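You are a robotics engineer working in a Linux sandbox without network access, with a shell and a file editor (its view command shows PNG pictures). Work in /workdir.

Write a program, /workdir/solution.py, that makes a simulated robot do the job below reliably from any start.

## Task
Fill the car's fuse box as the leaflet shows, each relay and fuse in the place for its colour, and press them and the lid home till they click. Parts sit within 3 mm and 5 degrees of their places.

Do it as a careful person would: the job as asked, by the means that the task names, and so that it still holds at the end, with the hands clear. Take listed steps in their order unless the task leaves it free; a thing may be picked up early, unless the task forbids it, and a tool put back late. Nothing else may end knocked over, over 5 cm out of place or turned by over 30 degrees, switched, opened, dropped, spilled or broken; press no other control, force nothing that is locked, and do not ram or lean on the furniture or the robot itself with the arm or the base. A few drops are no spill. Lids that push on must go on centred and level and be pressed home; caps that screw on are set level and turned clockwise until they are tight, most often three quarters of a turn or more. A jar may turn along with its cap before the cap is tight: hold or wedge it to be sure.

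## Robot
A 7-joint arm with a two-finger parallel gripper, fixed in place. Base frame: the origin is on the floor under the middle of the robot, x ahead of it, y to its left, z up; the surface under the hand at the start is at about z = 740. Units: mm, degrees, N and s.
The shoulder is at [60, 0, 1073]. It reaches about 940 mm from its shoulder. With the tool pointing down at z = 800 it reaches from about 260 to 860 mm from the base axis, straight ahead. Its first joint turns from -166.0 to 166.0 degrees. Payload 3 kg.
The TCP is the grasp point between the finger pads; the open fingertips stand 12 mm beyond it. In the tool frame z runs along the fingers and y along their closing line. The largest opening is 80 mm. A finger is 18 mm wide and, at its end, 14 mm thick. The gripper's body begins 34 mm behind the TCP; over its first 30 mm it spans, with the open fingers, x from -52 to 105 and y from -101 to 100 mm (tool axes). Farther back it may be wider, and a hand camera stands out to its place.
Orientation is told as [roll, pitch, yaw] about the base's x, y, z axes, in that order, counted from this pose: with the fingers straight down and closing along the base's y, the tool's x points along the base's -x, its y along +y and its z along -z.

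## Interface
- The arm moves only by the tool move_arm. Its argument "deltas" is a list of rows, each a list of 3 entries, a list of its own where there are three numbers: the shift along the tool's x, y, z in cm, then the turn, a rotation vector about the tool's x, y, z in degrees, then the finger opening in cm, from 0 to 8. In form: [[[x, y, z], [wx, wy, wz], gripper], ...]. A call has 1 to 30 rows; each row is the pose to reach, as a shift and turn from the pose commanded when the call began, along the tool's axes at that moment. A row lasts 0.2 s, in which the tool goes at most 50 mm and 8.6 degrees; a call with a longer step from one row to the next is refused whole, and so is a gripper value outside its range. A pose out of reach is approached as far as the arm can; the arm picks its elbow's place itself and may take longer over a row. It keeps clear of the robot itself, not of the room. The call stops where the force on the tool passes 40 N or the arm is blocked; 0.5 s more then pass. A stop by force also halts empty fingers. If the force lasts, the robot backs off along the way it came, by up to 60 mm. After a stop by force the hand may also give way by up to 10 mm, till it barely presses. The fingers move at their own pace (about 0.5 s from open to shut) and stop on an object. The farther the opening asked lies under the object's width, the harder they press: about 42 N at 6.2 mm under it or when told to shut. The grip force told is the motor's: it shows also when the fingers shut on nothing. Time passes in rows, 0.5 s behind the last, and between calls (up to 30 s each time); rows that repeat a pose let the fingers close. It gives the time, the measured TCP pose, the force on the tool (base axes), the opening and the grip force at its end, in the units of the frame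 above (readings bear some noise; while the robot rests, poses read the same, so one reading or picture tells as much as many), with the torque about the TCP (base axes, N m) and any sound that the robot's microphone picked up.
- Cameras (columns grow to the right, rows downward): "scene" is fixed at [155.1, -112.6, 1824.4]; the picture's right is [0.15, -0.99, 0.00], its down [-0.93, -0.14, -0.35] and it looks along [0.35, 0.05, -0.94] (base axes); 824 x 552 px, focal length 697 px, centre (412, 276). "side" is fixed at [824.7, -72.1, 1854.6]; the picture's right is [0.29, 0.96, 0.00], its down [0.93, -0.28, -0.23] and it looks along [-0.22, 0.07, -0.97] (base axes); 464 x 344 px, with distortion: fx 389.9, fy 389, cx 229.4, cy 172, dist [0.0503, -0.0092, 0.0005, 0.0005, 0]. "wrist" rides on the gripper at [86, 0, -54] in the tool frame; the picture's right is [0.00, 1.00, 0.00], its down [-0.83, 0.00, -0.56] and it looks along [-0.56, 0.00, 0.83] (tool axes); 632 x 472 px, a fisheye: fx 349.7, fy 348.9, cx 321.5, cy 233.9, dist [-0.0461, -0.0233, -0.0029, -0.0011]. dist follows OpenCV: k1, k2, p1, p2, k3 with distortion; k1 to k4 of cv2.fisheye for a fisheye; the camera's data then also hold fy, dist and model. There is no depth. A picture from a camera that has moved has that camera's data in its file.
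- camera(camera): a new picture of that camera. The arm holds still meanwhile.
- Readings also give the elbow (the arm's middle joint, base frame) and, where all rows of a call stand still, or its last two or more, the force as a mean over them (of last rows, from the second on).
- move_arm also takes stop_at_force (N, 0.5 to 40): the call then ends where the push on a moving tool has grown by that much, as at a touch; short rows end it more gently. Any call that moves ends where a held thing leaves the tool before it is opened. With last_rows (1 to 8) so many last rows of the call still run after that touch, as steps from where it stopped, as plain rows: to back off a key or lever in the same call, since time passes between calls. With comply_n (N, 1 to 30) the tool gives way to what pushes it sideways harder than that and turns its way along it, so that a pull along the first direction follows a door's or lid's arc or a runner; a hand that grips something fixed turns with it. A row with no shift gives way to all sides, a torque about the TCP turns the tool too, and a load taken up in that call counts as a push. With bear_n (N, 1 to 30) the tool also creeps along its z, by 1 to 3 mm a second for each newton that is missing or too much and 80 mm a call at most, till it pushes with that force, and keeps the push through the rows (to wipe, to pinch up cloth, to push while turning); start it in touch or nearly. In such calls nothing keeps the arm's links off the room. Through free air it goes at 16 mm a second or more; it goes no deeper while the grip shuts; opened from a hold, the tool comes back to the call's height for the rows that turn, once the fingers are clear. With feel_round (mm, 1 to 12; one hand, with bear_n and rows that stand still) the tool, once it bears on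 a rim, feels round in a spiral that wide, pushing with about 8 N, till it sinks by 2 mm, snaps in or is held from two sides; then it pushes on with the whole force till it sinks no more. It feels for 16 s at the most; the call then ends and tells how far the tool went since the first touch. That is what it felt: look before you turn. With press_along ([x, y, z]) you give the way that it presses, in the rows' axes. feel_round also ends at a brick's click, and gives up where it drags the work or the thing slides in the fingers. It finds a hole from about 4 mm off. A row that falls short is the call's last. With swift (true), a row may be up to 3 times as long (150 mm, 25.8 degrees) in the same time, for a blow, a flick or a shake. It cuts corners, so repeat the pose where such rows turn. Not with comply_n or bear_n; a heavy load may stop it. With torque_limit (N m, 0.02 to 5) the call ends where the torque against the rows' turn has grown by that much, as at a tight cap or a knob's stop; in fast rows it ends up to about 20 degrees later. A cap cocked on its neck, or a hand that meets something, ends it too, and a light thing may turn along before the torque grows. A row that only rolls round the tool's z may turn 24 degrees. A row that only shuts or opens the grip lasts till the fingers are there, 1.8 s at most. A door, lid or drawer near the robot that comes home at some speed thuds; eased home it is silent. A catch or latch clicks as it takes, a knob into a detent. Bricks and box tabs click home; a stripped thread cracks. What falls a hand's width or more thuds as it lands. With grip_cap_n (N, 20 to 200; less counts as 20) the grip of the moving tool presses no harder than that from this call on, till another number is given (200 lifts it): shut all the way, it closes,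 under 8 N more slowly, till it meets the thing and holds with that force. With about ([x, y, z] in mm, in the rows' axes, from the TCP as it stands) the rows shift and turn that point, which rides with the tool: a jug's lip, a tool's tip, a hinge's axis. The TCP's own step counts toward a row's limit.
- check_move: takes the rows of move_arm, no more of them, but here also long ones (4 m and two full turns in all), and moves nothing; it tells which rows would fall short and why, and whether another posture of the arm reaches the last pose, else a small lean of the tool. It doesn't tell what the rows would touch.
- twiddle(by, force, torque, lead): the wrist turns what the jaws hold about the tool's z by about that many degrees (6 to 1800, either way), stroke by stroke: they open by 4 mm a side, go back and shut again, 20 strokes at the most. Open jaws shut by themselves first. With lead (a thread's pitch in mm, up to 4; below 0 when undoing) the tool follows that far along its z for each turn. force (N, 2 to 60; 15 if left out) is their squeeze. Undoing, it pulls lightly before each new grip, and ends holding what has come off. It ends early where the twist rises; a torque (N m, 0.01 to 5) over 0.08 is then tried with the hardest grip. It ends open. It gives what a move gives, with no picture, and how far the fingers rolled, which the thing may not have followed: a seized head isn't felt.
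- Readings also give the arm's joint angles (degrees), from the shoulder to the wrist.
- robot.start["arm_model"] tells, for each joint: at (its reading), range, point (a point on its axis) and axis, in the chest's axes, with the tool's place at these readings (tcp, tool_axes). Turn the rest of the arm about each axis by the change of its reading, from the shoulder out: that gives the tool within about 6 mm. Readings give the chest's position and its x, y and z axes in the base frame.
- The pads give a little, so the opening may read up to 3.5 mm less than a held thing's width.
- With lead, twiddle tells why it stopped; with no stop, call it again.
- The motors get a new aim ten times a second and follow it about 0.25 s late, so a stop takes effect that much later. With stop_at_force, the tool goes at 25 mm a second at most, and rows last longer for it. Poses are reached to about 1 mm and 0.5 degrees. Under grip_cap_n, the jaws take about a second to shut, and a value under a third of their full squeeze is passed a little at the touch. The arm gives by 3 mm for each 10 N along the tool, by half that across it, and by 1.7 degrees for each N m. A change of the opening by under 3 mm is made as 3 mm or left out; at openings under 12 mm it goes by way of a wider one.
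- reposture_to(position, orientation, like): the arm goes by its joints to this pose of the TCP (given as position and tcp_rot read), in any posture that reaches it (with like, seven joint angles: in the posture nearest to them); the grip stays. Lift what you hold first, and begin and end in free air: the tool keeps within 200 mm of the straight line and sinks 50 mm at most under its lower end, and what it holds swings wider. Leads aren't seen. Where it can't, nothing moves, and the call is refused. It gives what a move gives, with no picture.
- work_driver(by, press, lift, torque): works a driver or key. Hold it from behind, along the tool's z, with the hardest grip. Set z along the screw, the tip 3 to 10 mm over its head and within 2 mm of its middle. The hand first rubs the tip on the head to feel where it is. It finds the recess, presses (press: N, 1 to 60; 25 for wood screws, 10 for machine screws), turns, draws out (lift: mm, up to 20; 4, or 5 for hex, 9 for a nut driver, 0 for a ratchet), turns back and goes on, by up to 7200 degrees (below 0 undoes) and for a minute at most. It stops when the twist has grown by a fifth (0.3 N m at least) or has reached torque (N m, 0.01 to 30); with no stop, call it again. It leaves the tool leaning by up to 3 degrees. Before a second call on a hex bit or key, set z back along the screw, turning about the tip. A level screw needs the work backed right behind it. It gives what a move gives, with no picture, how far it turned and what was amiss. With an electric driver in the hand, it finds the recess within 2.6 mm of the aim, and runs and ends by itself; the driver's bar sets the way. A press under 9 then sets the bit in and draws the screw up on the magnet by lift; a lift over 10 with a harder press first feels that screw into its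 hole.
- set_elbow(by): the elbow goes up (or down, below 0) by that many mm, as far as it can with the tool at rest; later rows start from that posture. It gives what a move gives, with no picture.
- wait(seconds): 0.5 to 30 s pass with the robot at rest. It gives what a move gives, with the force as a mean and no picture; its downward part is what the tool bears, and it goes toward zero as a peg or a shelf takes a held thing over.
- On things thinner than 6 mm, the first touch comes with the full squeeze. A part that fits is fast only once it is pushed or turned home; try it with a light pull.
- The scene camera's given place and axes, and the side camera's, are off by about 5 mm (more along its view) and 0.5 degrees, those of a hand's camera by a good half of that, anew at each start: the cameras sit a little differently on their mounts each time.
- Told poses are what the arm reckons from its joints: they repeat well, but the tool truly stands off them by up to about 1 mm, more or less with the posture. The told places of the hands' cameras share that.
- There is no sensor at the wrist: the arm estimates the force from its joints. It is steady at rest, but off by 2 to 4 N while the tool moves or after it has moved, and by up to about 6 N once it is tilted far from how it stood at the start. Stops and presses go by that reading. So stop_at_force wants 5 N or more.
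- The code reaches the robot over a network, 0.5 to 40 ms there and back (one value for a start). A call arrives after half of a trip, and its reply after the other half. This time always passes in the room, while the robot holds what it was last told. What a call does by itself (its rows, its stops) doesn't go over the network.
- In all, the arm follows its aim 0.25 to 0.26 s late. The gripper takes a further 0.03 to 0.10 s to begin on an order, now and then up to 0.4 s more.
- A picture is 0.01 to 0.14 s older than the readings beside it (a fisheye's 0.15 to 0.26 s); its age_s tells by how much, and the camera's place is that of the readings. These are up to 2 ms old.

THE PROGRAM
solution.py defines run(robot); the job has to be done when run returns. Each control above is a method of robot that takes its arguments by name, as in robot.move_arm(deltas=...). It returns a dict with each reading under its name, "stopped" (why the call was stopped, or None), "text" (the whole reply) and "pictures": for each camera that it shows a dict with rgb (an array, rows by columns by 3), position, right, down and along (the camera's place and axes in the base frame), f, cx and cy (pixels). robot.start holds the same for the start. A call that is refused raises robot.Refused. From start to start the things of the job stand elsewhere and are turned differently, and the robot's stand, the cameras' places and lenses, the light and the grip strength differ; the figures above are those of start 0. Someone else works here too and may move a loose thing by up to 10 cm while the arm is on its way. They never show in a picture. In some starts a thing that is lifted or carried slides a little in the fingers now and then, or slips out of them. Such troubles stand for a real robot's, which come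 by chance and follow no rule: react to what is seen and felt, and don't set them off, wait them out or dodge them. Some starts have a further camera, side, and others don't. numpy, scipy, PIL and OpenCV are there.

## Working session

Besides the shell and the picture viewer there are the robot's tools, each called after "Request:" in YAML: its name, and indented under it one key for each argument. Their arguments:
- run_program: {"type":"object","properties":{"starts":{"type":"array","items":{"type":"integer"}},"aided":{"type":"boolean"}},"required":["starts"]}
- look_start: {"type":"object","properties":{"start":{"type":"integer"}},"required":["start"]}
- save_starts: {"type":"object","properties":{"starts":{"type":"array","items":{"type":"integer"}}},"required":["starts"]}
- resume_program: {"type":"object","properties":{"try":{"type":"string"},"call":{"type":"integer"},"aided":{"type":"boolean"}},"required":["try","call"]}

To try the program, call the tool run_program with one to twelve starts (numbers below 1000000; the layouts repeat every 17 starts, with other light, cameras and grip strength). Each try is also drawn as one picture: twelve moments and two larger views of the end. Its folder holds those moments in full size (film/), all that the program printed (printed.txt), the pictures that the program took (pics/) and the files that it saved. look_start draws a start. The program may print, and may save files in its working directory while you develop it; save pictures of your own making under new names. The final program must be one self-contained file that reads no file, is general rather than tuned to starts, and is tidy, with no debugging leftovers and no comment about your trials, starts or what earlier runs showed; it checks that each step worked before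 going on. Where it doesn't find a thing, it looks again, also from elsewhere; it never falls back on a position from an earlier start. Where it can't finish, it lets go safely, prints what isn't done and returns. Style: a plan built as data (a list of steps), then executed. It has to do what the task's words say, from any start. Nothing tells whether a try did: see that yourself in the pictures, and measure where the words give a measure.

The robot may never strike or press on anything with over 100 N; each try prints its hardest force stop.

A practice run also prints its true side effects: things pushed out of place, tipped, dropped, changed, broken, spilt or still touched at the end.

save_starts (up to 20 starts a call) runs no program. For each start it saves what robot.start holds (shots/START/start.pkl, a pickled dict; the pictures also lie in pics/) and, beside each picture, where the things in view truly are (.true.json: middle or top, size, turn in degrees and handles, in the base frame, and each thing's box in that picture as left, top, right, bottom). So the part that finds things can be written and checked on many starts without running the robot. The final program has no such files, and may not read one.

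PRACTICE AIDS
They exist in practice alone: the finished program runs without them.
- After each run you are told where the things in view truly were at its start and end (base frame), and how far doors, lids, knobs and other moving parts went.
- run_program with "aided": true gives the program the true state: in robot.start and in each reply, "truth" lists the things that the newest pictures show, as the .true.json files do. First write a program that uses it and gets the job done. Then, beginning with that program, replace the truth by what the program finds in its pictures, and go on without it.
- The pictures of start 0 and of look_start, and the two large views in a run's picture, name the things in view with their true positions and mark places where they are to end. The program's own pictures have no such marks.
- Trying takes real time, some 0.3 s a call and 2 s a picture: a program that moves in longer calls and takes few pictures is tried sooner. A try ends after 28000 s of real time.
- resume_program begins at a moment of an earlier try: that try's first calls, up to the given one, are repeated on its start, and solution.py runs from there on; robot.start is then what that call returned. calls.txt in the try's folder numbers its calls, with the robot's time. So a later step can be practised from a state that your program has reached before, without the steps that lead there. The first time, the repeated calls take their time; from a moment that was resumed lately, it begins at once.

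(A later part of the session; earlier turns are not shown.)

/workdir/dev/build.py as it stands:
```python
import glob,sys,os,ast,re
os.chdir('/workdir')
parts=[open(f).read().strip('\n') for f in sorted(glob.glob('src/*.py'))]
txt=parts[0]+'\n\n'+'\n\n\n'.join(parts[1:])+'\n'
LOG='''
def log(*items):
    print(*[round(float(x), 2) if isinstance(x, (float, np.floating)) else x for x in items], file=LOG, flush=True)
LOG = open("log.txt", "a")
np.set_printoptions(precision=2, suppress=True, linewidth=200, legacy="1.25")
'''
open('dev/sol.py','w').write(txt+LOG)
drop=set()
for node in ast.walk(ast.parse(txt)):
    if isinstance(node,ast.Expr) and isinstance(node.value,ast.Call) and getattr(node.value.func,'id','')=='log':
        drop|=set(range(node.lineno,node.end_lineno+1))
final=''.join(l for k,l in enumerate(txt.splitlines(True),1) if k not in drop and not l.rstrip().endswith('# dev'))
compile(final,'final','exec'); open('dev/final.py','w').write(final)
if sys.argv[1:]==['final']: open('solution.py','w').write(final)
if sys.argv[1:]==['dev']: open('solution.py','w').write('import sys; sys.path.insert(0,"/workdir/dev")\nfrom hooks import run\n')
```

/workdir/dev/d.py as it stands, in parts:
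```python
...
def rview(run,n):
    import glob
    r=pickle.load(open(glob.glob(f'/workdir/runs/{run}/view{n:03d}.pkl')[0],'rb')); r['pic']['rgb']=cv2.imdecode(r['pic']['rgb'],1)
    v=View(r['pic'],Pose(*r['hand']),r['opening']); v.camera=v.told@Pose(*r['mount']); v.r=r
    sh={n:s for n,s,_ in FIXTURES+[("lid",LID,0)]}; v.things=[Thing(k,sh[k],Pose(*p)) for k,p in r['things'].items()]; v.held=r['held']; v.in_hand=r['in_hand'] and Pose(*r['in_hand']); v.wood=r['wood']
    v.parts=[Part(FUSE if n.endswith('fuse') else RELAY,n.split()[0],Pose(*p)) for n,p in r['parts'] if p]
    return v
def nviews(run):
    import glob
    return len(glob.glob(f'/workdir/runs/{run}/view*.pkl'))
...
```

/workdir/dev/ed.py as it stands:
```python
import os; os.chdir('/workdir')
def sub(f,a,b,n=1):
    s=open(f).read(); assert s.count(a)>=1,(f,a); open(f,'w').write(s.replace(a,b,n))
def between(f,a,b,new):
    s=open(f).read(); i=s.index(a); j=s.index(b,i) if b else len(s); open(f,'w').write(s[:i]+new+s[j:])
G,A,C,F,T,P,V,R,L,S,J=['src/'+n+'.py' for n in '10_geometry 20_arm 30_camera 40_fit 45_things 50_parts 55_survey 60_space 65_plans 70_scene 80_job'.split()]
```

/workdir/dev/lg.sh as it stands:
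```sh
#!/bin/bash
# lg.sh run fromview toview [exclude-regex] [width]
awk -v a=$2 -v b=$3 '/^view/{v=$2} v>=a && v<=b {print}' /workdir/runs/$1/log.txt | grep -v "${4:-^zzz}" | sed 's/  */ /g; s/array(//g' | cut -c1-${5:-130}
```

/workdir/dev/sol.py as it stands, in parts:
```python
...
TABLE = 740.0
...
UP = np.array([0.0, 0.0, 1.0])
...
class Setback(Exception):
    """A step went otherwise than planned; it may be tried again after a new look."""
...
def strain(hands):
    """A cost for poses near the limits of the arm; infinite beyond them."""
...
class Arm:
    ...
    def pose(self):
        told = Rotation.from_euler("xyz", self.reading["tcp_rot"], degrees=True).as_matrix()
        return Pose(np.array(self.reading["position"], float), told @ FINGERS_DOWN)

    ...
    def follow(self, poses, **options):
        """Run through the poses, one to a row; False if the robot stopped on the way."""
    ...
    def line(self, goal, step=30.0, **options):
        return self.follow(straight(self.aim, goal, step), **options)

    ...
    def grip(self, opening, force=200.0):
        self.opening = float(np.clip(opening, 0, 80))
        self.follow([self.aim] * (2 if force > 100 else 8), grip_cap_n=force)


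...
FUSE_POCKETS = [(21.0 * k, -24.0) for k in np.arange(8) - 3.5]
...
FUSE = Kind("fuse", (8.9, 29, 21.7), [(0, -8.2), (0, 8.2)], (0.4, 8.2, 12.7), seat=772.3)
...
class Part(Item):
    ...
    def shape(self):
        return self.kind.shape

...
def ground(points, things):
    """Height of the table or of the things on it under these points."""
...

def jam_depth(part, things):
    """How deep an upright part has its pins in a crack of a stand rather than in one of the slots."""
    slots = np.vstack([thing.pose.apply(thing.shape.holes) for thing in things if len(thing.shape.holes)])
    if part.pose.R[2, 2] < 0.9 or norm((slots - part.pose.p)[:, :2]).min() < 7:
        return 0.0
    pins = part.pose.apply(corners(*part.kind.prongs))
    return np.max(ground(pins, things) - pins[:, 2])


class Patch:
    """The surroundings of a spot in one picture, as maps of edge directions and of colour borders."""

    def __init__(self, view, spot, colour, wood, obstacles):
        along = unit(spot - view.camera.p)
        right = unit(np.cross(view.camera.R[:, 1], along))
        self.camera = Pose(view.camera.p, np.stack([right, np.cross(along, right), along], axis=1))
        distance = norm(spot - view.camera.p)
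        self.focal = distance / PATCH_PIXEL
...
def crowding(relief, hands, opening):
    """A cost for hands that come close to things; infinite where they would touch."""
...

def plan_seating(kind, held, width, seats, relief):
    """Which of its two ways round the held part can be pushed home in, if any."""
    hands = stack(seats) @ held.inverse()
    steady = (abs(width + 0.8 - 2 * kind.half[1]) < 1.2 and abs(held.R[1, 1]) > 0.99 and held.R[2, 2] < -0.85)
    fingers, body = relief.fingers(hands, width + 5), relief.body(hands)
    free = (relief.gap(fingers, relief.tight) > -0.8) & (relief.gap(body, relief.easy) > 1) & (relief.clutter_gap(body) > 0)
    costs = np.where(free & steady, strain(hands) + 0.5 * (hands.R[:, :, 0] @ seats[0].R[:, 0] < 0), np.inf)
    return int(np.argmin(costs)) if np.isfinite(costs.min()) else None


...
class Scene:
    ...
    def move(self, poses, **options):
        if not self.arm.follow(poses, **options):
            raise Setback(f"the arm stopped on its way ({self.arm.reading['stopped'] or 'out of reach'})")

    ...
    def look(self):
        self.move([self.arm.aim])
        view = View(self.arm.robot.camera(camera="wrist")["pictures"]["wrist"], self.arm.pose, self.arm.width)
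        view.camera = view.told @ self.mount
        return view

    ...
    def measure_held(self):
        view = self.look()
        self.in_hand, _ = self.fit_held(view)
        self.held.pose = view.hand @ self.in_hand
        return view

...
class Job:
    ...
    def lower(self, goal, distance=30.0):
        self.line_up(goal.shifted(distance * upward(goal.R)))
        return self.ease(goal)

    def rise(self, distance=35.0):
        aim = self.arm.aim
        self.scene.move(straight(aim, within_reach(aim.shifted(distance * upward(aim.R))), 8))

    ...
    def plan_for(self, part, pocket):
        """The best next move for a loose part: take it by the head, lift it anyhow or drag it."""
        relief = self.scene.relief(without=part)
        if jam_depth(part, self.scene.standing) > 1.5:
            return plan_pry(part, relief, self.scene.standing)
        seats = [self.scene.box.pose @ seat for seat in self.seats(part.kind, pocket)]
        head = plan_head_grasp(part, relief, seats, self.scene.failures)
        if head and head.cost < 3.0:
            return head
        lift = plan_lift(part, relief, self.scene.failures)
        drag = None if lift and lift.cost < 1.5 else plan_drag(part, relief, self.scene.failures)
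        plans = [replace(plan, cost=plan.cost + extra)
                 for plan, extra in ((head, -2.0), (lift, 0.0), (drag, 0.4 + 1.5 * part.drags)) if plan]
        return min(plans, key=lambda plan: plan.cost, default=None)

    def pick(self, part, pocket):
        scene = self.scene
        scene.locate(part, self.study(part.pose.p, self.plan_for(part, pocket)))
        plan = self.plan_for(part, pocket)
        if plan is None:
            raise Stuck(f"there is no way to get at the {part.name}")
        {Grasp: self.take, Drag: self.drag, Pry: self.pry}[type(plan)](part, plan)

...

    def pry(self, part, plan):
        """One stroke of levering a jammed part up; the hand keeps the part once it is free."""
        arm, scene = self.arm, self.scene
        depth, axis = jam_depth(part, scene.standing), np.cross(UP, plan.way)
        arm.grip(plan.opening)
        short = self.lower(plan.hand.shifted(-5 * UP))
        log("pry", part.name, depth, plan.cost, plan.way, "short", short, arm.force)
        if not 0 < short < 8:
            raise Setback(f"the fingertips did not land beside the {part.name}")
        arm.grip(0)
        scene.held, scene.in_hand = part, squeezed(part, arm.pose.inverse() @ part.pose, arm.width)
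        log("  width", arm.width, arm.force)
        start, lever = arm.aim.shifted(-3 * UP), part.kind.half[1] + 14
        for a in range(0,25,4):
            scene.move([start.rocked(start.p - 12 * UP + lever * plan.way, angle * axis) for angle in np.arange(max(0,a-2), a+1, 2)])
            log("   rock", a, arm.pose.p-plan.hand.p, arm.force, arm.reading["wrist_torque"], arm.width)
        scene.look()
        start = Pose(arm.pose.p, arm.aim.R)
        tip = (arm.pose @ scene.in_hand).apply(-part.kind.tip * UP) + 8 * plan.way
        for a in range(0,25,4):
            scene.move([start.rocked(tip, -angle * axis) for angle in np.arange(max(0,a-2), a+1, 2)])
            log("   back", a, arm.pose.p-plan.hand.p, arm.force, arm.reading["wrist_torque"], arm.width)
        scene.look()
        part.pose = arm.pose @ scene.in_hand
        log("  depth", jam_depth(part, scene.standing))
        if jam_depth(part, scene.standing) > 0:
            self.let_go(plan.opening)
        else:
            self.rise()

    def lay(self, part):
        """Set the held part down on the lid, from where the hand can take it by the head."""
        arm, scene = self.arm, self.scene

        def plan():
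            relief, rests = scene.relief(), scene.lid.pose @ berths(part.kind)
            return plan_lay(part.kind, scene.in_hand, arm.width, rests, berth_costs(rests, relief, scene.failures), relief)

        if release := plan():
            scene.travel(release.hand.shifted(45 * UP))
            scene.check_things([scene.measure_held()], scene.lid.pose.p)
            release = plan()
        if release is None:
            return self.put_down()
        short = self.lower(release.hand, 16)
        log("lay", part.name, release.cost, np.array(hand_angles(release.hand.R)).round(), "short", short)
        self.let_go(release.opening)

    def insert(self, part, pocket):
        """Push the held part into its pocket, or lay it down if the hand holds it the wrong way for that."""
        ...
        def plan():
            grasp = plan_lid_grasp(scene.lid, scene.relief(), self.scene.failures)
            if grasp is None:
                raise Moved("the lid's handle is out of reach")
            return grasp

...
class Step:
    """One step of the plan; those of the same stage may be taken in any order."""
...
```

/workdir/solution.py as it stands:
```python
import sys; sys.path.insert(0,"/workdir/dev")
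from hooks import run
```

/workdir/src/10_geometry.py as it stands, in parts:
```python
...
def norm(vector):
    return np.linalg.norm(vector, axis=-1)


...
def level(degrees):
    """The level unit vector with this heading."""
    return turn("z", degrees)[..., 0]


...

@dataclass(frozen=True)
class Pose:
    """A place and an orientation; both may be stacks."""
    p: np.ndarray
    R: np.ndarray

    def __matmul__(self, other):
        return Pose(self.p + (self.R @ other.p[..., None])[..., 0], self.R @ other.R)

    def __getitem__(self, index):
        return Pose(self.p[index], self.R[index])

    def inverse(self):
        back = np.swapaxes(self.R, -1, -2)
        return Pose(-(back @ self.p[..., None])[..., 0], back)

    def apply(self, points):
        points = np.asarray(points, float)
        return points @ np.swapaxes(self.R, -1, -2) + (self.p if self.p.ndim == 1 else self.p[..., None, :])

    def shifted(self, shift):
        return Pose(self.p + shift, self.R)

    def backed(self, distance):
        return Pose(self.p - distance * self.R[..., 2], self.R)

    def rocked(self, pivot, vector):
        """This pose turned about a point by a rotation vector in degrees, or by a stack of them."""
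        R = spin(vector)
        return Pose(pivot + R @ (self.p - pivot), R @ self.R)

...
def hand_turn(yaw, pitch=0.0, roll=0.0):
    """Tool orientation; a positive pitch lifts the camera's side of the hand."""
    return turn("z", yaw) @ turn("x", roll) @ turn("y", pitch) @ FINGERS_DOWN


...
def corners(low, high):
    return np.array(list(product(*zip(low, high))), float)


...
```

View /workdir/v/a.png

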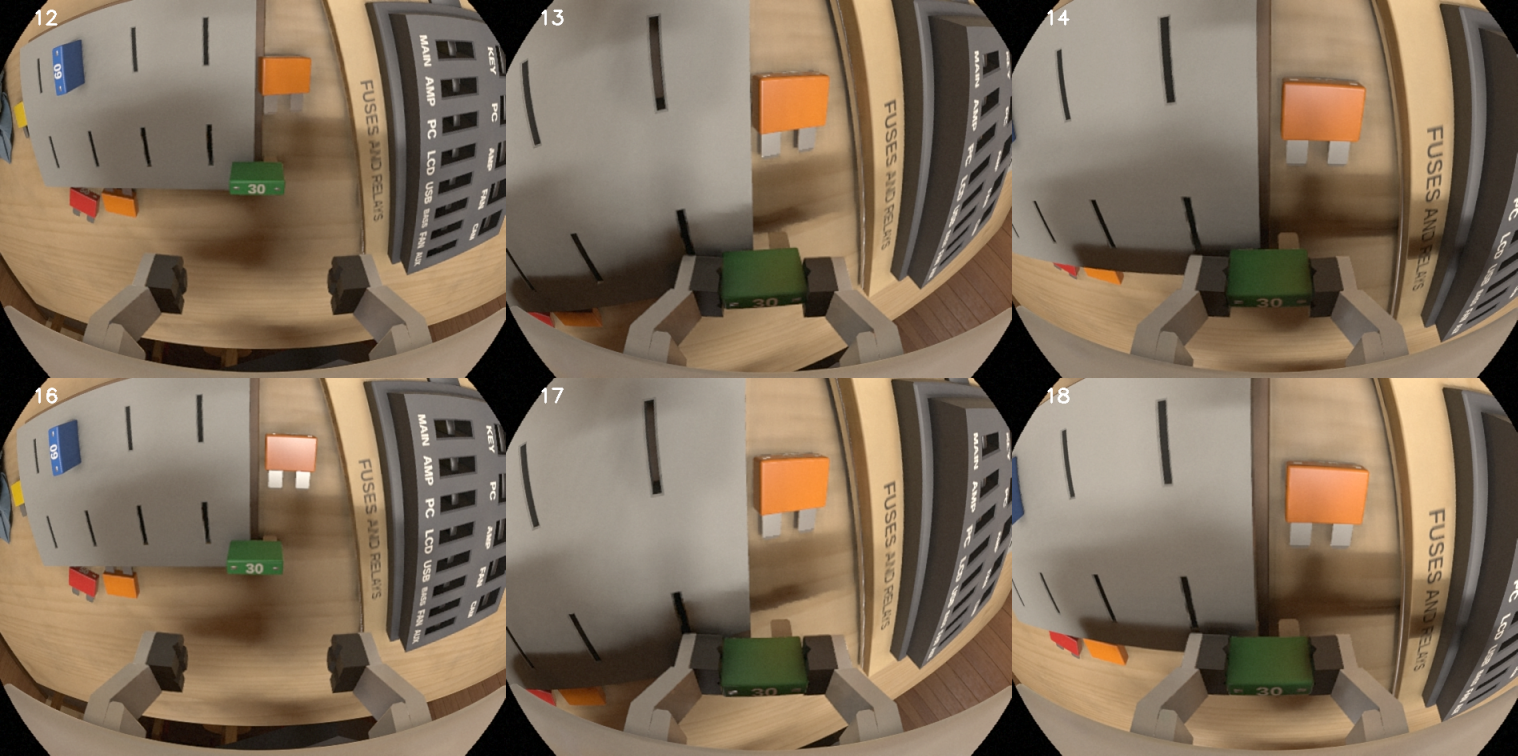

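```bash
cd /workdir; cat > /tmp/e4.py <<'EOF'
import sys; sys.path.insert(0,'/workdir/dev')
from ed import *
between(P,'def jam_depth(','class Patch:','''def jammed(part, things):
    """Whether a part stands upright with a pin in a crack of a stand rather than in one of its slots."""
    slots = np.vstack([thing.pose.apply(thing.shape.holes) for thing in things])
    pins = part.pose.apply(corners(*part.kind.prongs))
    floor = ground(pins, things)
    depth = np.max(np.where(floor > TABLE + 15, floor - pins[:, 2], -np.inf))
    return (part.pose.R[2, 2] > 0.95 and norm((slots - part.pose.p)[:, :2]).min() > 7
            and depth > (-2.5 if part.kind is FUSE else 2.5))


''')
between(L,'@dataclass\nclass Pry:','def plan_seating(','''@dataclass
class Pry:
    """A grasp with the fingertips on a stand, and the fingertip's edge and the turn that the hand rocks by."""
    hand: Pose
    opening: float
    fulcrum: np.ndarray
    rock: np.ndarray
    cost: float


def plan_pry(part, relief, things):
    """A way to lever a jammed part out while a fingertip holds the stand down."""
    top = ground(part.pose.apply(corners(*part.kind.prongs)), things).max()
    width, plans = 2 * part.kind.half[1], []
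    for flip, side in product((0, 180), (-90, 90)):
        hand = Pose(np.append(part.pose.p[:2], top + 12), hand_turn(part.pose.yaw + flip))
        way = level(part.pose.yaw + side)
        fulcrum, rock = hand.p - 12 * UP + (width / 2 + 14) * way, 28 * np.cross(UP, way)
        stroke = hand.rocked(fulcrum, np.outer((0, 0.5, 1), rock)).shifted(3 * UP)
        cost = np.max(crowding(relief, stroke, width + np.array([10, 0, 0])) + strain(stroke))
        if abs(ground(fulcrum, things) - top) < 1 and np.isfinite(cost):
            plans.append(Pry(hand, width + 10, fulcrum, rock, 4 + cost))
    return min(plans, key=lambda plan: plan.cost, default=None)


''')
sub(J,'''        if jam_depth(part, self.scene.standing) > 1.5:
            return plan_pry(part, relief, self.scene.standing)
''','''        if jammed(part, self.scene.standing) and (pry := plan_pry(part, relief, self.scene.standing)):
            return pry
''')
between(J,'    def pry(self','    def lay(self','''    def pry(self, part, plan):
        """Lever a jammed part up by a few millimetres, and set it upright again about its pin."""
        arm, scene = self.arm, self.scene
        arm.grip(plan.opening)
        short = self.lower(plan.hand.shifted(-5 * UP))
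        log("pry", part.name, part.pose.p, plan.cost, "short", short, arm.force)
        if not 0 < short < 8:
            raise Setback(f"the fingertips did not land beside the {part.name}")
        arm.grip(0)
        try:
            start, shares = arm.aim.shifted(-3.5 * UP), np.linspace(0, 1, 15)
            fulcrum = plan.fulcrum + start.p - plan.hand.p
            scene.move([start.rocked(fulcrum, share * plan.rock) for share in shares])
            log("   rock", arm.pose.p - plan.hand.p, arm.force, arm.reading["wrist_torque"], arm.width)
            scene.look()  # dev
            start, pin = Pose(arm.pose.p, arm.aim.R), plan.fulcrum + 0.7 * (plan.hand.p - plan.fulcrum) * [1, 1, 0]
            scene.move([start.rocked(pin, -share * plan.rock) for share in shares])
            log("   back", arm.pose.p - plan.hand.p, arm.force, arm.reading["wrist_torque"], arm.width)
            scene.look()  # dev
        finally:
            arm.grip(plan.opening)
        self.rise()
        part.pose = part.pose.shifted(3 * UP)

''')
EOF
python3 /tmp/e4.py; python3 dev/build.py dev; cat > dev/mode.py <<'EOF'
def _first(job):
    s=job.scene
    if job.in_work is None: job.in_work=[p for p in s.loose if p.pose and jammed(p,s.standing)][0]
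    if s.held is None: job.pick(job.in_work,FUSE_POCKETS[3])
    if s.held is not None:
        s.look(); job.rise(60); s.measure_held(); return True
sol.PLAN=[Step(0,'pry',_first)]
EOF
cat > dev/t41.py <<'EOF'
from d import *
for run in sys.argv[1:]:
  for n in range(11,nviews(run)):
    v=rview(run,n)
    print(n,int(v.hand.p[2]),[(t['name'][:6],[int(x) for x in t['centre']],t.get('yaw')) for t in v.r['truth'] if 'fuse stand' in t['name'] or (t['name']=='green fuse' and t['centre'][1]<700)])
EOF
```

```text
(no output)
```

Request:
run_program:
  starts: [21,4]
  aided: true

```text
start 21: the program ran to its end; ended at 697 s after 468 calls; force stops 0; side effects: fb fuse is still touched; picture: runs/027_start21/film.png
truly, at the start (base frame, mm): fuse box middle [459.0, 528.0, 765.0], turned -117.0 degrees; blue fuse middle [315.0, 739.0, 767.0], turned -45.0 degrees; orange fuse middle [238.0, 661.0, 747.0], turned -146.0 degrees; yellow fuse middle [406.0, 716.0, 747.0], turned -141.0 degrees; green fuse middle [376.0, 766.0, 744.0], turned -176.0 degrees; yellow fuse middle [231.0, 774.0, 749.0], turned 143.0 degrees; red fuse middle [197.0, 683.0, 744.0], turned 19.0 degrees; green fuse middle [338.0, 611.0, 768.0], turned -135.0 degrees; orange fuse middle [381.0, 634.0, 749.0], turned -45.0 degrees; white relay middle [752.0, 238.0, 758.0], turned -40.0 degrees; black relay middle [555.0, 378.0, 750.0], turned 29.0 degrees; blue relay middle [647.0, 457.0, 756.0], turned 135.0 degrees; black relay middle [728.0, 151.0, 750.0], turned 142.0 degrees; green relay middle [651.0, 276.0, 768.0], turned -45.0 degrees; clear lid middle [812.0, 354.0, 779.0], turned 160.0 degrees; relay stand middle [704.0, 329.0, 750.0], turned -45.0 degrees
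truly, at the end (base frame, mm): fuse box middle [459.0, 528.0, 765.0], turned -117.0 degrees; blue fuse middle [322.0, 745.0, 767.0], turned -42.0 degrees; orange fuse middle [192.0, 623.0, 744.0], turned 13.0 degrees; yellow fuse middle [421.0, 730.0, 744.0], turned 105.0 degrees; green fuse middle [378.0, 768.0, 744.0], turned 180.0 degrees; yellow fuse middle [231.0, 777.0, 744.0], turned -128.0 degrees; red fuse middle [195.0, 680.0, 744.0], turned -157.0 degrees; green fuse middle [350.0, 602.0, 840.0], turned -33.0 degrees; orange fuse middle [389.0, 625.0, 744.0], turned -159.0 degrees; white relay middle [752.0, 238.0, 758.0], turned -40.0 degrees; black relay middle [555.0, 378.0, 750.0], turned 29.0 degrees; blue relay middle [647.0, 457.0, 756.0], turned 135.0 degrees; black relay middle [728.0, 151.0, 750.0], turned 142.0 degrees; green relay middle [651.0, 276.0, 768.0], turned -45.0 degrees; clear lid middle [812.0, 354.0, 779.0], turned 160.0 degrees; fuse stand middle [317.0, 709.0, 751.0], turned -43.0 degrees
Done.

start 4: the program ran to its end; ended at 282 s after 189 calls; force stops 0; side effects: fb fuse is still touched; picture: runs/027_start4/film.png
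truly, at the start (base frame, mm): fuse box middle [459.0, 528.0, 765.0], turned -117.0 degrees; blue fuse middle [315.0, 739.0, 767.0], turned -45.0 degrees; orange fuse middle [238.0, 661.0, 747.0], turned -146.0 degrees; yellow fuse middle [406.0, 716.0, 747.0], turned -141.0 degrees; green fuse middle [376.0, 766.0, 744.0], turned -176.0 degrees; yellow fuse middle [231.0, 774.0, 749.0], turned 143.0 degrees; red fuse middle [197.0, 683.0, 744.0], turned 19.0 degrees; green fuse middle [338.0, 611.0, 768.0], turned -135.0 degrees; orange fuse middle [381.0, 634.0, 749.0], turned -45.0 degrees; white relay middle [752.0, 238.0, 758.0], turned -40.0 degrees; black relay middle [555.0, 378.0, 750.0], turned 29.0 degrees; blue relay middle [647.0, 457.0, 756.0], turned 135.0 degrees; black relay middle [728.0, 151.0, 750.0], turned 142.0 degrees; green relay middle [651.0, 276.0, 768.0], turned -45.0 degrees; clear lid middle [812.0, 354.0, 779.0], turned 160.0 degrees; fuse stand middle [308.0, 704.0, 751.0], turned -45.0 degrees
truly, at the end (base frame, mm): fuse box middle [459.0, 528.0, 765.0], turned -117.0 degrees; blue fuse middle [307.0, 740.0, 767.0], turned -39.0 degrees; orange fuse middle [226.0, 651.0, 744.0], turned 49.0 degrees; yellow fuse middle [414.0, 721.0, 744.0], turned -127.0 degrees; green fuse middle [376.0, 766.0, 744.0], turned -176.0 degrees; yellow fuse middle [225.0, 779.0, 744.0], turned -129.0 degrees; red fuse middle [192.0, 671.0, 744.0], turned 119.0 degrees; green fuse middle [339.0, 584.0, 839.0], turned -106.0 degrees; orange fuse middle [385.0, 629.0, 744.0], turned -136.0 degrees; white relay middle [752.0, 238.0, 758.0], turned -40.0 degrees; black relay middle [555.0, 378.0, 750.0], turned 29.0 degrees; blue relay middle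 [647.0, 457.0, 756.0], turned 135.0 degrees; black relay middle [728.0, 151.0, 750.0], turned 142.0 degrees; green relay middle [651.0, 276.0, 768.0], turned -45.0 degrees; clear lid middle [812.0, 354.0, 779.0], turned 160.0 degrees; fuse stand middle [304.0, 705.0, 751.0], turned -39.0 degrees
Done.
```

```bash
cd /workdir; export OMP_NUM_THREADS=1 OPENBLAS_NUM_THREADS=1; dev/lg.sh 027_start4 11 140 'push\|^check\|^search\|^view\|^elbow\|touch' 150 | head -50; cd dev; python3 t41.py 027_start4
```

```text
measure green fuse 2 0.56 [339.22 612.17 774.5 ] [-0.38 0.02 -0.44] [-0. 0. 1.]
pry green fuse [339.22 612.17 774.5 ] 4.0 short 5.5 [-0.5 -2.4 1.1]
 rock [-5.82 7.93 12. ] [0.7 0.5 4.7] [0.68, 0.77, -0.33] 30.3
 back [ 2.28 0.03 12.7 ] [-1.5 -3.1 7. ] [-0.15, -0.3, -0.16] 28.6
measure green fuse 2 0.59 [342.47 610.21 777.26] [ 3.25 -1.97 -0.24] [ 0.02 -0.05 1. ]
pry green fuse [342.47 610.21 777.26] 4.0 short 5.4 [-0.6 0. 1. ]
 rock [-5.97 7.79 13.2 ] [-0.5 -1.1 8.5] [0.88, 0.99, -0.11] 29.6
 back [ 2.73 0.09 12. ] [-0.2 0.7 4.6] [0.01, -0.32, -0.11] 28.6
measure green fuse 2 0.55 [342.31 611.51 778.98] [-0.16 1.3 -1.27] [ 0.03 -0.09 1. ]
pry green fuse [342.31 611.51 778.98] 4.0 short 5.4 [-1.2 -1.1 1.7]
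 rock [-7.21 7.49 13.1 ] [ 0.6 -1.5 9.2] [0.66, 1.27, -0.17] 29.2
 back [ 1.29 -0.81 11.4 ] [-0.9 0.5 3. ] [-0.05, -0.07, -0.07] 28.6
measure green fuse 2 0.53 [342.16 612.13 781.21] [-0.15 0.62 -0.77] [ 0.03 -0.09 1. ]
pry green fuse [342.16 612.13 781.21] 4.0 short 5.5 [0.8 0. 1.8]
 rock [-6.36 7.87 14.6 ] [ 1. -1.6 10.8] [0.92, 1.53, 0.11] 28.9
 back [ 1.74 -0.73 10.9 ] [ 0. 1. -0.8] [-0.11, -0.17, -0.11] 28.9
measure green fuse 2 0.56 [343.14 610.36 783.05] [ 0.98 -1.77 -1.15] [0.04 0.02 1. ]
pry green fuse [343.14 610.36 783.05] 4.0 short 5.5 [ 0.1 -0.2 0.3]
 rock [-6.44 7.54 14.2 ] [-1.4 -1.1 8.5] [1.15, 1.11, -0.02] 29.2
 back [ 1.26 -0.46 10.3 ] [-0.5 0. 1.9] [0.12, -0.04, -0.06] 28.9
measure green fuse 2 0.3 [343.55 609.65 785.06] [ 0.41 -0.71 -0.99] [0.08 0.09 0.99]
!!!!! the green fuse was not where it had been [ 403.7 506.6 1016.7] [-0.6 -0.9 0.6] -11.27
measure green fuse 2 0.63 [334.72 579.94 745.53] [-0.46 -0.14 0.61] [-1. -0. -0.]
take green fuse 20.0 1.4 [129. 20. 0.] short 0.0 off [ 0.3 -0.18 0.05]
 width 33.7 for 34.4 [-0.3 0.2 1.2]
 held green fuse 0.79 [-1.23 5.82 10.86] [-0.19 -0.53 1.12] [ 0.42 0.45 -0.09] 0.01
11 890 [('green ', [338, 611, 768], -135.0), ('fuse s', [308, 704, 751], -45.0)]
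12 850 [('green ', [338, 611, 768], -135.0), ('fuse s', [308, 704, 751], -45.0)]
13 787 [('green ', [336, 615, 771], -135.0), ('fuse s', [307, 706, 751], -45.0)]
14 787 [('green ', [339, 612, 770], -134.0), ('fuse s', [306, 705, 762], -44.0)]
15 892 [('green ', [342, 610, 770], -133.0), ('fuse s', [308, 701, 751], -43.0)]
16 849 [('green ', [342, 610, 770], -133.0), ('fuse s', [308, 701, 751], -43.0)]
17 787 [('green ', [338, 613, 774], -133.0), ('fuse s', [306, 703, 752], -43.0)]
18 786 [('green ', [343, 610, 772], -133.0), ('fuse s', [306, 703, 763], -43.0)]
19 895 [('green ', [342, 611, 772], -132.0), ('fuse s', [306, 702, 751], -42.0)]
20 849 [('green ', [342, 611, 772], -132.0), ('fuse s', [306, 702, 751], -42.0)]
21 787 [('green ', [337, 615, 777], -132.0), ('fuse s', [304, 704, 752], -42.0)]
22 786 [('green ', [343, 610, 774], -132.0), ('fuse s', [305, 703, 763], -42.0)]
23 898 [('green ', [342, 611, 774], -133.0), ('fuse s', [306, 703, 751], -43.0)]
24 850 [('green ', [342, 611, 774], -133.0), ('fuse s', [306, 703, 751], -43.0)]
25 788 [('green ', [337, 616, 780], -132.0), ('fuse s', [303, 705, 753], -42.0)]
26 785 [('green ', [342, 610, 777], -132.0), ('fuse s', [302, 703, 755], -41.0)]
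27 900 [('green ', [342, 610, 775], -131.0), ('fuse s', [303, 703, 751], -41.0)]
28 849 [('green ', [342, 610, 775], -131.0), ('fuse s', [303, 703, 751], -41.0)]
29 787 [('green ', [338, 616, 781], -131.0), ('fuse s', [303, 706, 752], -41.0)]
30 785 [('green ', [344, 610, 778], -130.0), ('fuse s', [302, 703, 752], -40.0)]
31 902 [('green ', [339, 584, 744], 51.0), ('fuse s', [304, 705, 751], -39.0)]
32 849 [('green ', [339, 584, 744], 51.0), ('fuse s', [304, 705, 751], -39.0)]
33 992 [('green ', [339, 584, 744], 51.0), ('fuse s', [304, 705, 751], -39.0)]
34 991 [('green ', [339, 584, 744], 51.0), ('fuse s', [304, 705, 751], -39.0)]
35 991 [('green ', [339, 584, 744], 51.0), ('fuse s', [304, 705, 751], -39.0)]
36 1016 [('green ', [339, 584, 744], 51.0), ('fuse s', [304, 705, 751], -39.0)]
37 861 [('green ', [339, 584, 744], 51.0), ('fuse s', [304, 705, 751], -39.0)]
38 828 [('green ', [339, 584, 744], 51.0), ('fuse s', [304, 705, 751], -39.0)]
39 790 [('green ', [339, 584, 780], -109.0), ('fuse s', [304, 705, 751], -39.0)]
40 850 [('green ', [339, 584, 839], -106.0), ('fuse s', [304, 705, 751], -39.0)]
```

```bash
cd /workdir; export OMP_NUM_THREADS=1 OPENBLAS_NUM_THREADS=1; dev/lg.sh 027_start21 11 140 'push\|^check\|^search\|^view\|^elbow\|touch\|back' 130 | head -70; cd dev; python3 t41.py 027_start21 | awk 'NR%4==1'
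```

```text
measure green fuse 2 0.66 [338.43 610.71 774.62] [-0.23 -0.09 -0.19] [-0. -0. 1.]
pry green fuse [338.43 610.71 774.62] 4.0 short 0.0 [-1.8 0.4 7.5]
!!!!! the fingertips did not land beside the green fuse [338. 611.5 774.7] [-1.8 0.4 7.5] -51.91
measure green fuse 2 0.69 [338.49 610. 774.52] [ 0.06 -0.7 -0.1 ] [-0. -0. 1.]
pry green fuse [338.49 610. 774.52] 4.0 short 4.8 [-1.8 -2. 1.7]
 rock [-6.49 7.4 11.8 ] [-3.1 0.4 4.4] [0.61, 0.06, 0.12] 30.1
measure green fuse 2 0.67 [341. 610.97 776.68] [ 2.51 0.97 -0.84] [0.02 0.1 0.99]
pry green fuse [341. 610.97 776.68] 4.0 short 0.0 [-1.6 -1. 6.7]
!!!!! the fingertips did not land beside the green fuse [340.8 610.8 774.5] [-1.6 -1. 6.7] -20.21
measure green fuse 2 0.66 [340.47 610.16 776.51] [-0.53 -0.81 -0.16] [0.02 0.1 1. ]
measure orange fuse 2 0.68 [390.06 632.5 744.67] [ 4.14 -5.36 -4.62] [-1. -0. 0.]
pry green fuse [340.47 610.16 776.51] 4.0 short 4.8 [-1.8 -1.4 1.8]
 rock [-6.67 7.54 11.2 ] [-1.5 -2. 5.4] [1.01, 0.59, 0.14] 29.5
measure green fuse 2 0.68 [344.14 608.58 776.42] [ 3.67 -1.59 -3.1 ] [0.02 0.08 1. ]
pry green fuse [344.14 608.58 776.42] 4.0 short 5.0 [-0.8 -1.2 0.8]
 rock [-6.94 7.42 11.2 ] [-2.4 0.1 4.6] [0.9, 0.24, 0.01] 29.5
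measure green fuse 2 0.68 [346.98 607.3 778.66] [ 2.84 -1.27 -0.75] [0.02 0.15 0.99]
pry green fuse [346.98 607.3 778.66] 4.0 short 0.0 [ 0.2 -2.2 6.9]
!!!!! the fingertips did not land beside the green fuse [347.2 607.5 774.8] [ 0.2 -2.2 6.9] -16.33
measure green fuse 2 0.69 [346.28 607.52 778.05] [-0.7 0.22 -0.61] [0.02 0.15 0.99]
pry green fuse [346.28 607.52 778.05] 4.0 short 0.0 [-1.7 -2.2 6.8]
!!!!! the fingertips did not land beside the green fuse [346.3 608.3 774.6] [-1.7 -2.2 6.8] -16.88
measure green fuse 2 0.69 [346.66 607.24 778.3 ] [ 0.38 -0.29 0.25] [0.01 0.15 0.99]
pry green fuse [346.66 607.24 778.3 ] 4.0 short 0.0 [-2.4 0. 6.1]
!!!!! the fingertips did not land beside the green fuse [347.3 607.7 774.9] [-2.4 0. 6.1] -12.07
measure green fuse 2 0.7 [347.4 607.01 778.08] [ 0.74 -0.23 -0.22] [0.01 0.15 0.99]
pry green fuse [347.4 607.01 778.08] 4.0 short 0.0 [-1.3 -2.6 6.7]
!!!!! the fingertips did not land beside the green fuse [347.7 607.7 774.7] [-1.3 -2.6 6.7] -51.11
found box [459.2 527.89 740. ] -117.34 0.73
found fuse stand [310.36 696.88 740. ] 139.47 0.76
found relay stand [704.02 328.34 740. ] -44.98 0.81
box -117.32 [0.73, 0.59]
found lid [809.58 352.29 746.71] 159.68 0.66
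measure green fuse 2 0.7 [347.73 607.34 778.55] [-0.02 0.2 0.03] [0.02 0.15 0.99]
pry green fuse [347.73 607.34 778.55] 4.0 short 4.6 [-0.3 -0.3 1.5]
 rock [-6.23 8.06 11.4 ] [-1.7 -0.8 5.2] [0.67, 0.64, 0.03] 29.2
measure green fuse 2 0.65 [346.41 608.94 779.57] [-1.32 1.6 -1.98] [0.02 0.12 0.99]
pry green fuse [346.41 608.94 779.57] 4.0 short 4.9 [-1.2 -1.8 1.3]
 rock [-6.31 7.96 13.9 ] [-0.5 -0.9 7.7] [1.1, 1.2, 0.25] 29.1
measure green fuse 2 0.65 [348.6 609.87 780.56] [ 2.19 0.93 -2.01] [0. 0. 1.]
pry green fuse [348.6 609.87 780.56] 4.0 short 0.0 [-2.4 -2.1 8.6]
!!!!! the fingertips did not land beside the green fuse [349.4 610. 774.5] [-2.4 -2.1 8.6] -17.99
measure green fuse 2 0.67 [348.61 609.41 780.34] [ 0.01 -0.46 -0.22] [0. 0. 1.]
pry green fuse [348.61 609.41 780.34] 4.0 short 4.8 [-0.5 -0.6 0.4]
 rock [-6.51 8.59 12.5 ] [-1.6 -3.7 8. ] [1.09, 1.03, 0.4] 29.2
measure green fuse 2 0.69 [349.47 608.65 782.04] [ 0.86 -0.76 -1.3 ] [0. 0. 1.]
pry green fuse [349.47 608.65 782.04] 4.0 short 4.8 [-1.4 -1.1 0.9]
 rock [-5.87 7.75 11.8 ] [0.3 0.3 5.7] [1.13, 0.69, -0.2] 28.9
measure green fuse 2 0.71 [352.91 608.5 783.27] [ 3.43 -0.15 -1.77] [-0.07 -0.01 1. ]
pry green fuse [352.91 608.5 783.27] 4.0 short 0.0 [-2.1 -1.7 7.3]
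!!!!! the fingertips did not land beside the green fuse [353.9 609. 774.5] [-2.1 -1.7 7.3] -17.39
measure green fuse 2 0.71 [354.8 609.22 781.86] [ 1.9 0.72 -1.41] [-0. -0.05 1. ]
measure orange fuse 2 0.7 [392.95 629.28 744.46] [ 0.92 -1.46 -0.26] [-1. 0.02 -0.1 ]
pry green fuse [354.8 609.22 781.86] 4.48 short 0.0 [-0.1 -1.5 7. ]
!!!!! the fingertips did not land beside the green fuse [354.4 609.3 774.6] [-0.1 -1.5 7. ] -13.03
measure green fuse 2 0.67 [354.41 608.25 780.83] [-0.4 -0.97 -1.03] [ 0.01 -0.09 1. ]
measure orange fuse 2 0.68 [393.16 629.31 744.89] [0.21 0.03 0.43] [-1. -0. -0.]
pry green fuse [354.41 608.25 780.83] 4.48 short 4.7 [-1. -2. 1.]
 rock [-6.01 7.85 12.8 ] [-1.6 -0.4 4.9] [1.14, 0.55, 0.09] 28.9
measure green fuse 2 0.68 [356.96 607.9 783.14] [ 2.55 -0.35 -0.69] [-0.06 -0. 1. ]
measure orange fuse 2 0.68 [393.09 629.29 746.37] [-0.07 -0.02 1.48] [-1. -0.01 0.05]
pry green fuse [356.96 607.9 783.14] 4.48 short 4.9 [0. 0.3 0.9]
 rock [-6.46 7.9 11.5 ] [-0.6 1. 3.6] [0.81, 0.54, 0.07] 28.6
measure green fuse 2 0.64 [353.05 588.37 748.15] [ -3.91 -19.53 -37.99] [-0.99 0. 0.12]
measure orange fuse 2 0.67 [393.1 629.42 745.13] [ 0.02 0.13 -1.24] [-1. -0. 0.]
take green fuse 200.0 2.36 [61. -0. -6.] short 0.0 off [0.05 0.34 0.06]
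 width 28.3 for 32.96 [-0.7 0. -0.2]
 held green fuse 0.72 [-8.37 -0.54 9.1 ] [-0.62 -0.54 0.78] [-4.3 -4.3 0.45] 0.06
11 890 [('green ', [338, 611, 768], -135.0), ('fuse s', [308, 704, 751], -45.0)]
15 786 [('green ', [337, 614, 771], -135.0), ('fuse s', [308, 705, 751], -45.0)]
19 892 [('green ', [341, 610, 770], -134.0), ('fuse s', [309, 702, 751], -44.0)]
23 895 [('green ', [344, 609, 771], -132.0), ('fuse s', [308, 700, 751], -42.0)]
27 895 [('green ', [348, 607, 772], -130.0), ('fuse s', [309, 697, 751], -40.0)]
31 893 [('green ', [347, 607, 772], -131.0), ('fuse s', [309, 697, 751], -41.0)]
35 1028 [('green ', [348, 607, 772], -131.0), ('fuse s', [310, 697, 751], -41.0)]
39 1032 [('green ', [348, 607, 772], -131.0)]
43 1029 [('green ', [348, 607, 772], -131.0), ('fuse s', [310, 697, 751], -41.0)]
47 849 [('green ', [348, 607, 772], -131.0), ('fuse s', [310, 697, 751], -41.0)]
51 849 [('green ', [347, 609, 773], -131.0), ('fuse s', [309, 700, 751], -41.0)]
55 850 [('green ', [349, 610, 774], -131.0), ('fuse s', [309, 703, 751], -41.0)]
59 784 [('green ', [350, 610, 776], -132.0), ('fuse s', [310, 704, 751], -42.0)]
63 784 [('green ', [352, 609, 778], -132.0), ('fuse s', [312, 705, 752], -42.0)]
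67 850 [('green ', [355, 610, 775], -132.0), ('fuse s', [313, 706, 751], -42.0)]
71 784 [('green ', [357, 608, 778], -132.0), ('fuse s', [316, 705, 752], -42.0)]
75 783 [('green ', [361, 608, 779], -131.0), ('fuse s', [318, 708, 751], -42.0)]
79 851 [('green ', [350, 602, 840], -33.0), ('fuse s', [317, 709, 751], -43.0)]
```

```bash
cd /workdir; cat > /tmp/e5.py <<'EOF'
import sys; sys.path.insert(0,'/workdir/dev')
from ed import *
between(J,'    def pry(self','    def lay(self','''    def pry(self, part, plan):
        """Lever a jammed part up, a few millimetres to a stroke; each new grip sets it upright again."""
        arm = self.arm
        arm.grip(plan.opening)
        short = self.lower(plan.hand.shifted(-9 * UP))
        log("pry", part.name, part.pose.p, plan.cost, "short", short, arm.force)
        if abs(short - 9) > 3:
            raise Setback(f"the fingertips did not land beside the {part.name}")
        start = arm.aim.shifted(-6 * UP)
        stroke = [start.rocked(plan.fulcrum + start.p - plan.hand.p, share * plan.rock) for share in np.linspace(0, 1, 11)]
        for strokes in range(5):
            arm.line(start, 3.0)
            arm.grip(0)
            log("   grip", arm.pose.p - plan.hand.p, arm.force, arm.reading["wrist_torque"], arm.width)
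            self.scene.look()  # dev
            jams = strokes < 4 and abs(arm.width - 2 * part.kind.half[1]) < 3 and arm.follow(stroke)
            log("   rock", arm.pose.p - plan.hand.p, arm.force, arm.reading["wrist_torque"], arm.width)
            self.scene.look()  # dev
            arm.line(arm.aim.shifted(8 * UP), 3.0) if False else None
            arm.grip(plan.opening)
            if not jams or not arm.follow([pose.shifted(8 * UP) for pose in stroke[::-2]]):
                break
        self.rise()

''')
EOF
python3 /tmp/e5.py; python3 dev/build.py dev
```

```text
(no output)
```

Request:
run_program:
  starts: [21,4]
  aided: true

```text
start 21: the program ran to its end; ended at 322 s after 246 calls; force stops 2, the hardest at 40 N; side effects: fb fuse is still touched; picture: runs/028_start21/film.png
truly, at the start (base frame, mm): fuse box middle [459.0, 528.0, 765.0], turned -117.0 degrees; blue fuse middle [315.0, 739.0, 767.0], turned -45.0 degrees; orange fuse middle [238.0, 661.0, 747.0], turned -146.0 degrees; yellow fuse middle [406.0, 716.0, 747.0], turned -141.0 degrees; green fuse middle [376.0, 766.0, 744.0], turned -176.0 degrees; yellow fuse middle [231.0, 774.0, 749.0], turned 143.0 degrees; red fuse middle [197.0, 683.0, 744.0], turned 19.0 degrees; green fuse middle [338.0, 611.0, 768.0], turned -135.0 degrees; orange fuse middle [381.0, 634.0, 749.0], turned -45.0 degrees; white relay middle [752.0, 238.0, 758.0], turned -40.0 degrees; black relay middle [555.0, 378.0, 750.0], turned 29.0 degrees; blue relay middle [647.0, 457.0, 756.0], turned 135.0 degrees; black relay middle [728.0, 151.0, 750.0], turned 142.0 degrees; green relay middle [651.0, 276.0, 768.0], turned -45.0 degrees; clear lid middle [812.0, 354.0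, 779.0], turned 160.0 degrees; relay stand middle [704.0, 329.0, 750.0], turned -45.0 degrees
truly, at the end (base frame, mm): fuse box middle [459.0, 528.0, 765.0], turned -117.0 degrees; blue fuse middle [300.0, 761.0, 830.0], turned -45.0 degrees; orange fuse middle [233.0, 658.0, 744.0], turned 21.0 degrees; yellow fuse middle [415.0, 724.0, 744.0], turned 95.0 degrees; green fuse middle [376.0, 766.0, 744.0], turned -35.0 degrees; yellow fuse middle [225.0, 783.0, 744.0], turned 43.0 degrees; red fuse middle [197.0, 683.0, 744.0], turned 19.0 degrees; green fuse middle [319.0, 640.0, 865.0], turned -134.0 degrees; orange fuse middle [389.0, 627.0, 744.0], turned -141.0 degrees; white relay middle [752.0, 238.0, 758.0], turned -40.0 degrees; black relay middle [555.0, 378.0, 750.0], turned 29.0 degrees; blue relay middle [647.0, 457.0, 756.0], turned 135.0 degrees; black relay middle [728.0, 151.0, 750.0], turned 142.0 degrees; green relay middle [651.0, 276.0, 768.0], turned -45.0 degrees; clear lid middle [812.0, 354.0, 779.0], turned 160.0 degrees; fuse stand middle [295.0, 723.0, 821.0], turned -44.0 degrees
Done.

start 4: the program ran to its end; ended at 269 s after 204 calls; force stops 0; side effects: fb fuse is still touched; picture: runs/028_start4/film.png
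truly, at the start (base frame, mm): fuse box middle [459.0, 528.0, 765.0], turned -117.0 degrees; blue fuse middle [315.0, 739.0, 767.0], turned -45.0 degrees; orange fuse middle [238.0, 661.0, 747.0], turned -146.0 degrees; yellow fuse middle [406.0, 716.0, 747.0], turned -141.0 degrees; green fuse middle [376.0, 766.0, 744.0], turned -176.0 degrees; yellow fuse middle [231.0, 774.0, 749.0], turned 143.0 degrees; red fuse middle [197.0, 683.0, 744.0], turned 19.0 degrees; green fuse middle [338.0, 611.0, 768.0], turned -135.0 degrees; orange fuse middle [381.0, 634.0, 749.0], turned -45.0 degrees; white relay middle [752.0, 238.0, 758.0], turned -40.0 degrees; black relay middle [555.0, 378.0, 750.0], turned 29.0 degrees; blue relay middle [647.0, 457.0, 756.0], turned 135.0 degrees; black relay middle [728.0, 151.0, 750.0], turned 142.0 degrees; green relay middle [651.0, 276.0, 768.0], turned -45.0 degrees; clear lid middle [812.0, 354.0, 779.0], turned 160.0 degrees; fuse stand middle [308.0, 704.0, 751.0], turned -45.0 degrees
truly, at the end (base frame, mm): fuse box middle [459.0, 528.0, 765.0], turned -117.0 degrees; blue fuse middle [303.0, 767.0, 834.0], turned -45.0 degrees; orange fuse middle [236.0, 661.0, 744.0], turned 38.0 degrees; yellow fuse middle [418.0, 727.0, 744.0], turned 94.0 degrees; green fuse middle [379.0, 770.0, 744.0], turned 130.0 degrees; yellow fuse middle [228.0, 780.0, 744.0], turned 168.0 degrees; red fuse middle [197.0, 683.0, 744.0], turned 19.0 degrees; green fuse middle [321.0, 643.0, 863.0], turned -135.0 degrees; orange fuse middle [391.0, 624.0, 744.0], turned 108.0 degrees; white relay middle [752.0, 238.0, 758.0], turned -40.0 degrees; black relay middle [555.0, 378.0, 750.0], turned 29.0 degrees; blue relay middle [647.0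, 457.0, 756.0], turned 135.0 degrees; black relay middle [728.0, 151.0, 750.0], turned 142.0 degrees; green relay middle [651.0, 276.0, 768.0], turned -45.0 degrees; clear lid middle [812.0, 354.0, 779.0], turned 160.0 degrees; fuse stand middle [298.0, 728.0, 823.0], turned -45.0 degrees
Done.
```

```bash
cd /workdir; export OMP_NUM_THREADS=1 OPENBLAS_NUM_THREADS=1; dev/lg.sh 028_start4 11 140 'push\|^check\|^search\|^view\|^elbow\|touch' 150 | head -40; cd dev; python3 t41.py 028_start4 | head -30
```

```text
measure green fuse 2 0.55 [339.83 611.99 774.97] [0.25 0.03 0.14] [-0. 0. 1.]
pry green fuse [339.83 611.99 774.97] 4.0 short 9.4 [ 0.8 -1.4 0.8]
 grip [0.47 2.61 0.4 ] [ 1. -1.9 10.3] [0.34, 0.18, -0.1] 28.9
 rock [-7.13 9.21 12.4 ] [-0.5 -1.1 11.3] [0.48, 0.68, -0.23] 30.3
 grip [0.27 2.31 0.5 ] [-0.6 -1. 11.6] [0.07, 0.28, -0.07] 32.0
 rock [0.27 2.31 0.5 ] [-0.6 -1. 11.6] [0.08, 0.3, -0.06] 32.0
measure green fuse 2 0.54 [339.7 615.06 777.65] [-0.12 3.06 2.68] [0.01 0.24 0.97]
measure orange fuse 2 0.64 [391.38 634.15 745.44] [ 4.58 -4.87 -3.89] [-1. -0. -0.]
pry green fuse [339.7 615.06 777.65] 4.0 short 9.3 [-1.3 -0.9 1.8]
 grip [0.1 0.34 0.2 ] [-1.9 -3.4 12. ] [0.06, 0.06, -0.14] 32.0
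 rock [0.1 0.34 0.2 ] [-1.7 -3.1 12.2] [0.05, 0.07, -0.13] 32.0
measure green fuse 2 0.51 [341.26 615.89 777.57] [ 1.56 0.83 -0.08] [0.01 0.23 0.97]
pry green fuse [341.26 615.89 777.57] 4.0 short 9.4 [-1.1 -1.2 2.6]
 grip [0.64 1.51 0.4 ] [-1.5 -1.8 11.6] [0.11, -0.02, -0.17] 31.6
 rock [-5.56 8.41 11.9 ] [ 0.4 -0.6 11. ] [0.71, 0.76, -0.1] 28.9
 grip [0.34 0.71 0.2 ] [-1.7 -2.4 12. ] [0.08, 0.08, 0.03] 35.4
 rock [0.34 0.81 0.2 ] [-1.8 -2.2 12.1] [0.11, 0.08, 0.04] 35.0
measure green fuse 2 0.55 [342.68 618.19 779.17] [1.42 2.31 1.61] [0.01 0.29 0.96]
pry green fuse [342.68 618.19 779.17] 4.48 short 9.4 [-0.2 -1.3 2.4]
 grip [0.82 1.81 0.3 ] [-0.3 -1.1 11.8] [0.19, 0.08, -0.13] 32.0
 rock [0.82 1.81 0.3 ] [-0.3 -1. 11.8] [0.18, 0.06, -0.12] 32.0
measure green fuse 2 0.55 [342.24 619.85 778.74] [-0.44 1.66 -0.43] [0.01 0.23 0.97]
pry green fuse [342.24 619.85 778.74] 4.48 short 9.3 [-0.9 -2.2 2.4]
 grip [0.36 1.55 0.3 ] [-1.6 -0.6 11. ] [0.15, 0.04, -0.15] 31.6
 rock [-5.14 8.25 11.9 ] [ 0. -1.6 11.5] [0.72, 0.78, -0.31] 28.6
 grip [1.06 0.95 0.3 ] [-1.2 -2.8 12.5] [0.21, 0.15, -0.08] 35.7
 rock [1.06 1.35 0.4 ] [-1.2 -2.8 12.4] [0.23, 0.15, -0.1] 35.7
measure green fuse 2 0.49 [343.4 621.75 779.98] [1.16 1.9 1.24] [0.02 0.36 0.93]
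take green fuse 200.0 0.48 [ 44. -5. -21.] short 0.0 off [0.48 0.16 1.52]
 width 28.6 for 29.0 [-0.4 0. 1.1]
 held green fuse 0.69 [-0.72 0.11 10.79] [-1.17 0.11 0.45] [ 1.97 -0.78 -1.65] 0.0
11 890 [('green ', [338, 611, 768], -135.0), ('fuse s', [308, 704, 751], -45.0)]
12 849 [('green ', [338, 611, 768], -135.0), ('fuse s', [308, 704, 751], -45.0)]
13 775 [('green ', [339, 613, 768], -135.0), ('fuse s', [308, 706, 751], -45.0)]
14 787 [('green ', [335, 616, 771], -135.0), ('fuse s', [306, 707, 751], -45.0)]
15 775 [('green ', [340, 613, 771], -135.0), ('fuse s', [311, 703, 751], -45.0)]
16 775 [('green ', [340, 613, 771], -135.0), ('fuse s', [311, 703, 751], -45.0)]
17 891 [('green ', [340, 614, 771], -135.0), ('fuse s', [311, 704, 751], -45.0)]
18 850 [('green ', [340, 614, 771], -135.0), ('fuse s', [311, 704, 751], -45.0)]
19 775 [('green ', [341, 615, 771], -135.0), ('fuse s', [312, 705, 751], -45.0)]
20 775 [('green ', [341, 615, 771], -135.0), ('fuse s', [312, 705, 751], -45.0)]
21 893 [('green ', [341, 615, 771], -135.0), ('fuse s', [313, 705, 751], -45.0)]
22 850 [('green ', [341, 615, 771], -135.0), ('fuse s', [313, 705, 751], -45.0)]
23 775 [('green ', [342, 616, 771], -136.0), ('fuse s', [315, 707, 751], -46.0)]
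24 787 [('green ', [339, 620, 773], -136.0), ('fuse s', [314, 709, 751], -46.0)]
25 775 [('green ', [343, 617, 773], -135.0), ('fuse s', [316, 706, 751], -45.0)]
26 775 [('green ', [343, 617, 773], -135.0), ('fuse s', [316, 706, 751], -45.0)]
27 893 [('green ', [343, 617, 773], -135.0), ('fuse s', [315, 706, 751], -45.0)]
28 849 [('green ', [343, 617, 773], -135.0), ('fuse s', [315, 706, 751], -45.0)]
29 775 [('green ', [343, 618, 773], -136.0), ('fuse s', [317, 708, 751], -46.0)]
30 775 [('green ', [343, 618, 773], -136.0), ('fuse s', [317, 708, 751], -46.0)]
31 895 [('green ', [342, 619, 773], -136.0), ('fuse s', [315, 709, 751], -46.0)]
32 849 [('green ', [342, 619, 773], -136.0), ('fuse s', [315, 709, 751], -46.0)]
33 775 [('green ', [342, 620, 772], -137.0), ('fuse s', [317, 711, 751], -47.0)]
34 787 [('green ', [340, 624, 774], -136.0), ('fuse s', [317, 712, 751], -46.0)]
35 775 [('green ', [343, 620, 774], -135.0), ('fuse s', [318, 708, 751], -45.0)]
36 775 [('green ', [343, 620, 774], -135.0), ('fuse s', [318, 708, 751], -45.0)]
37 894 [('green ', [344, 620, 774], -135.0), ('fuse s', [319, 708, 751], -45.0)]
38 850 [('green ', [344, 620, 774], -135.0), ('fuse s', [319, 708, 751], -45.0)]
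39 822 [('green ', [336, 628, 807], -135.0), ('fuse s', [310, 715, 777], -45.0)]
40 878 [('green ', [321, 643, 863], -135.0), ('fuse s', [298, 728, 823], -45.0)]
```

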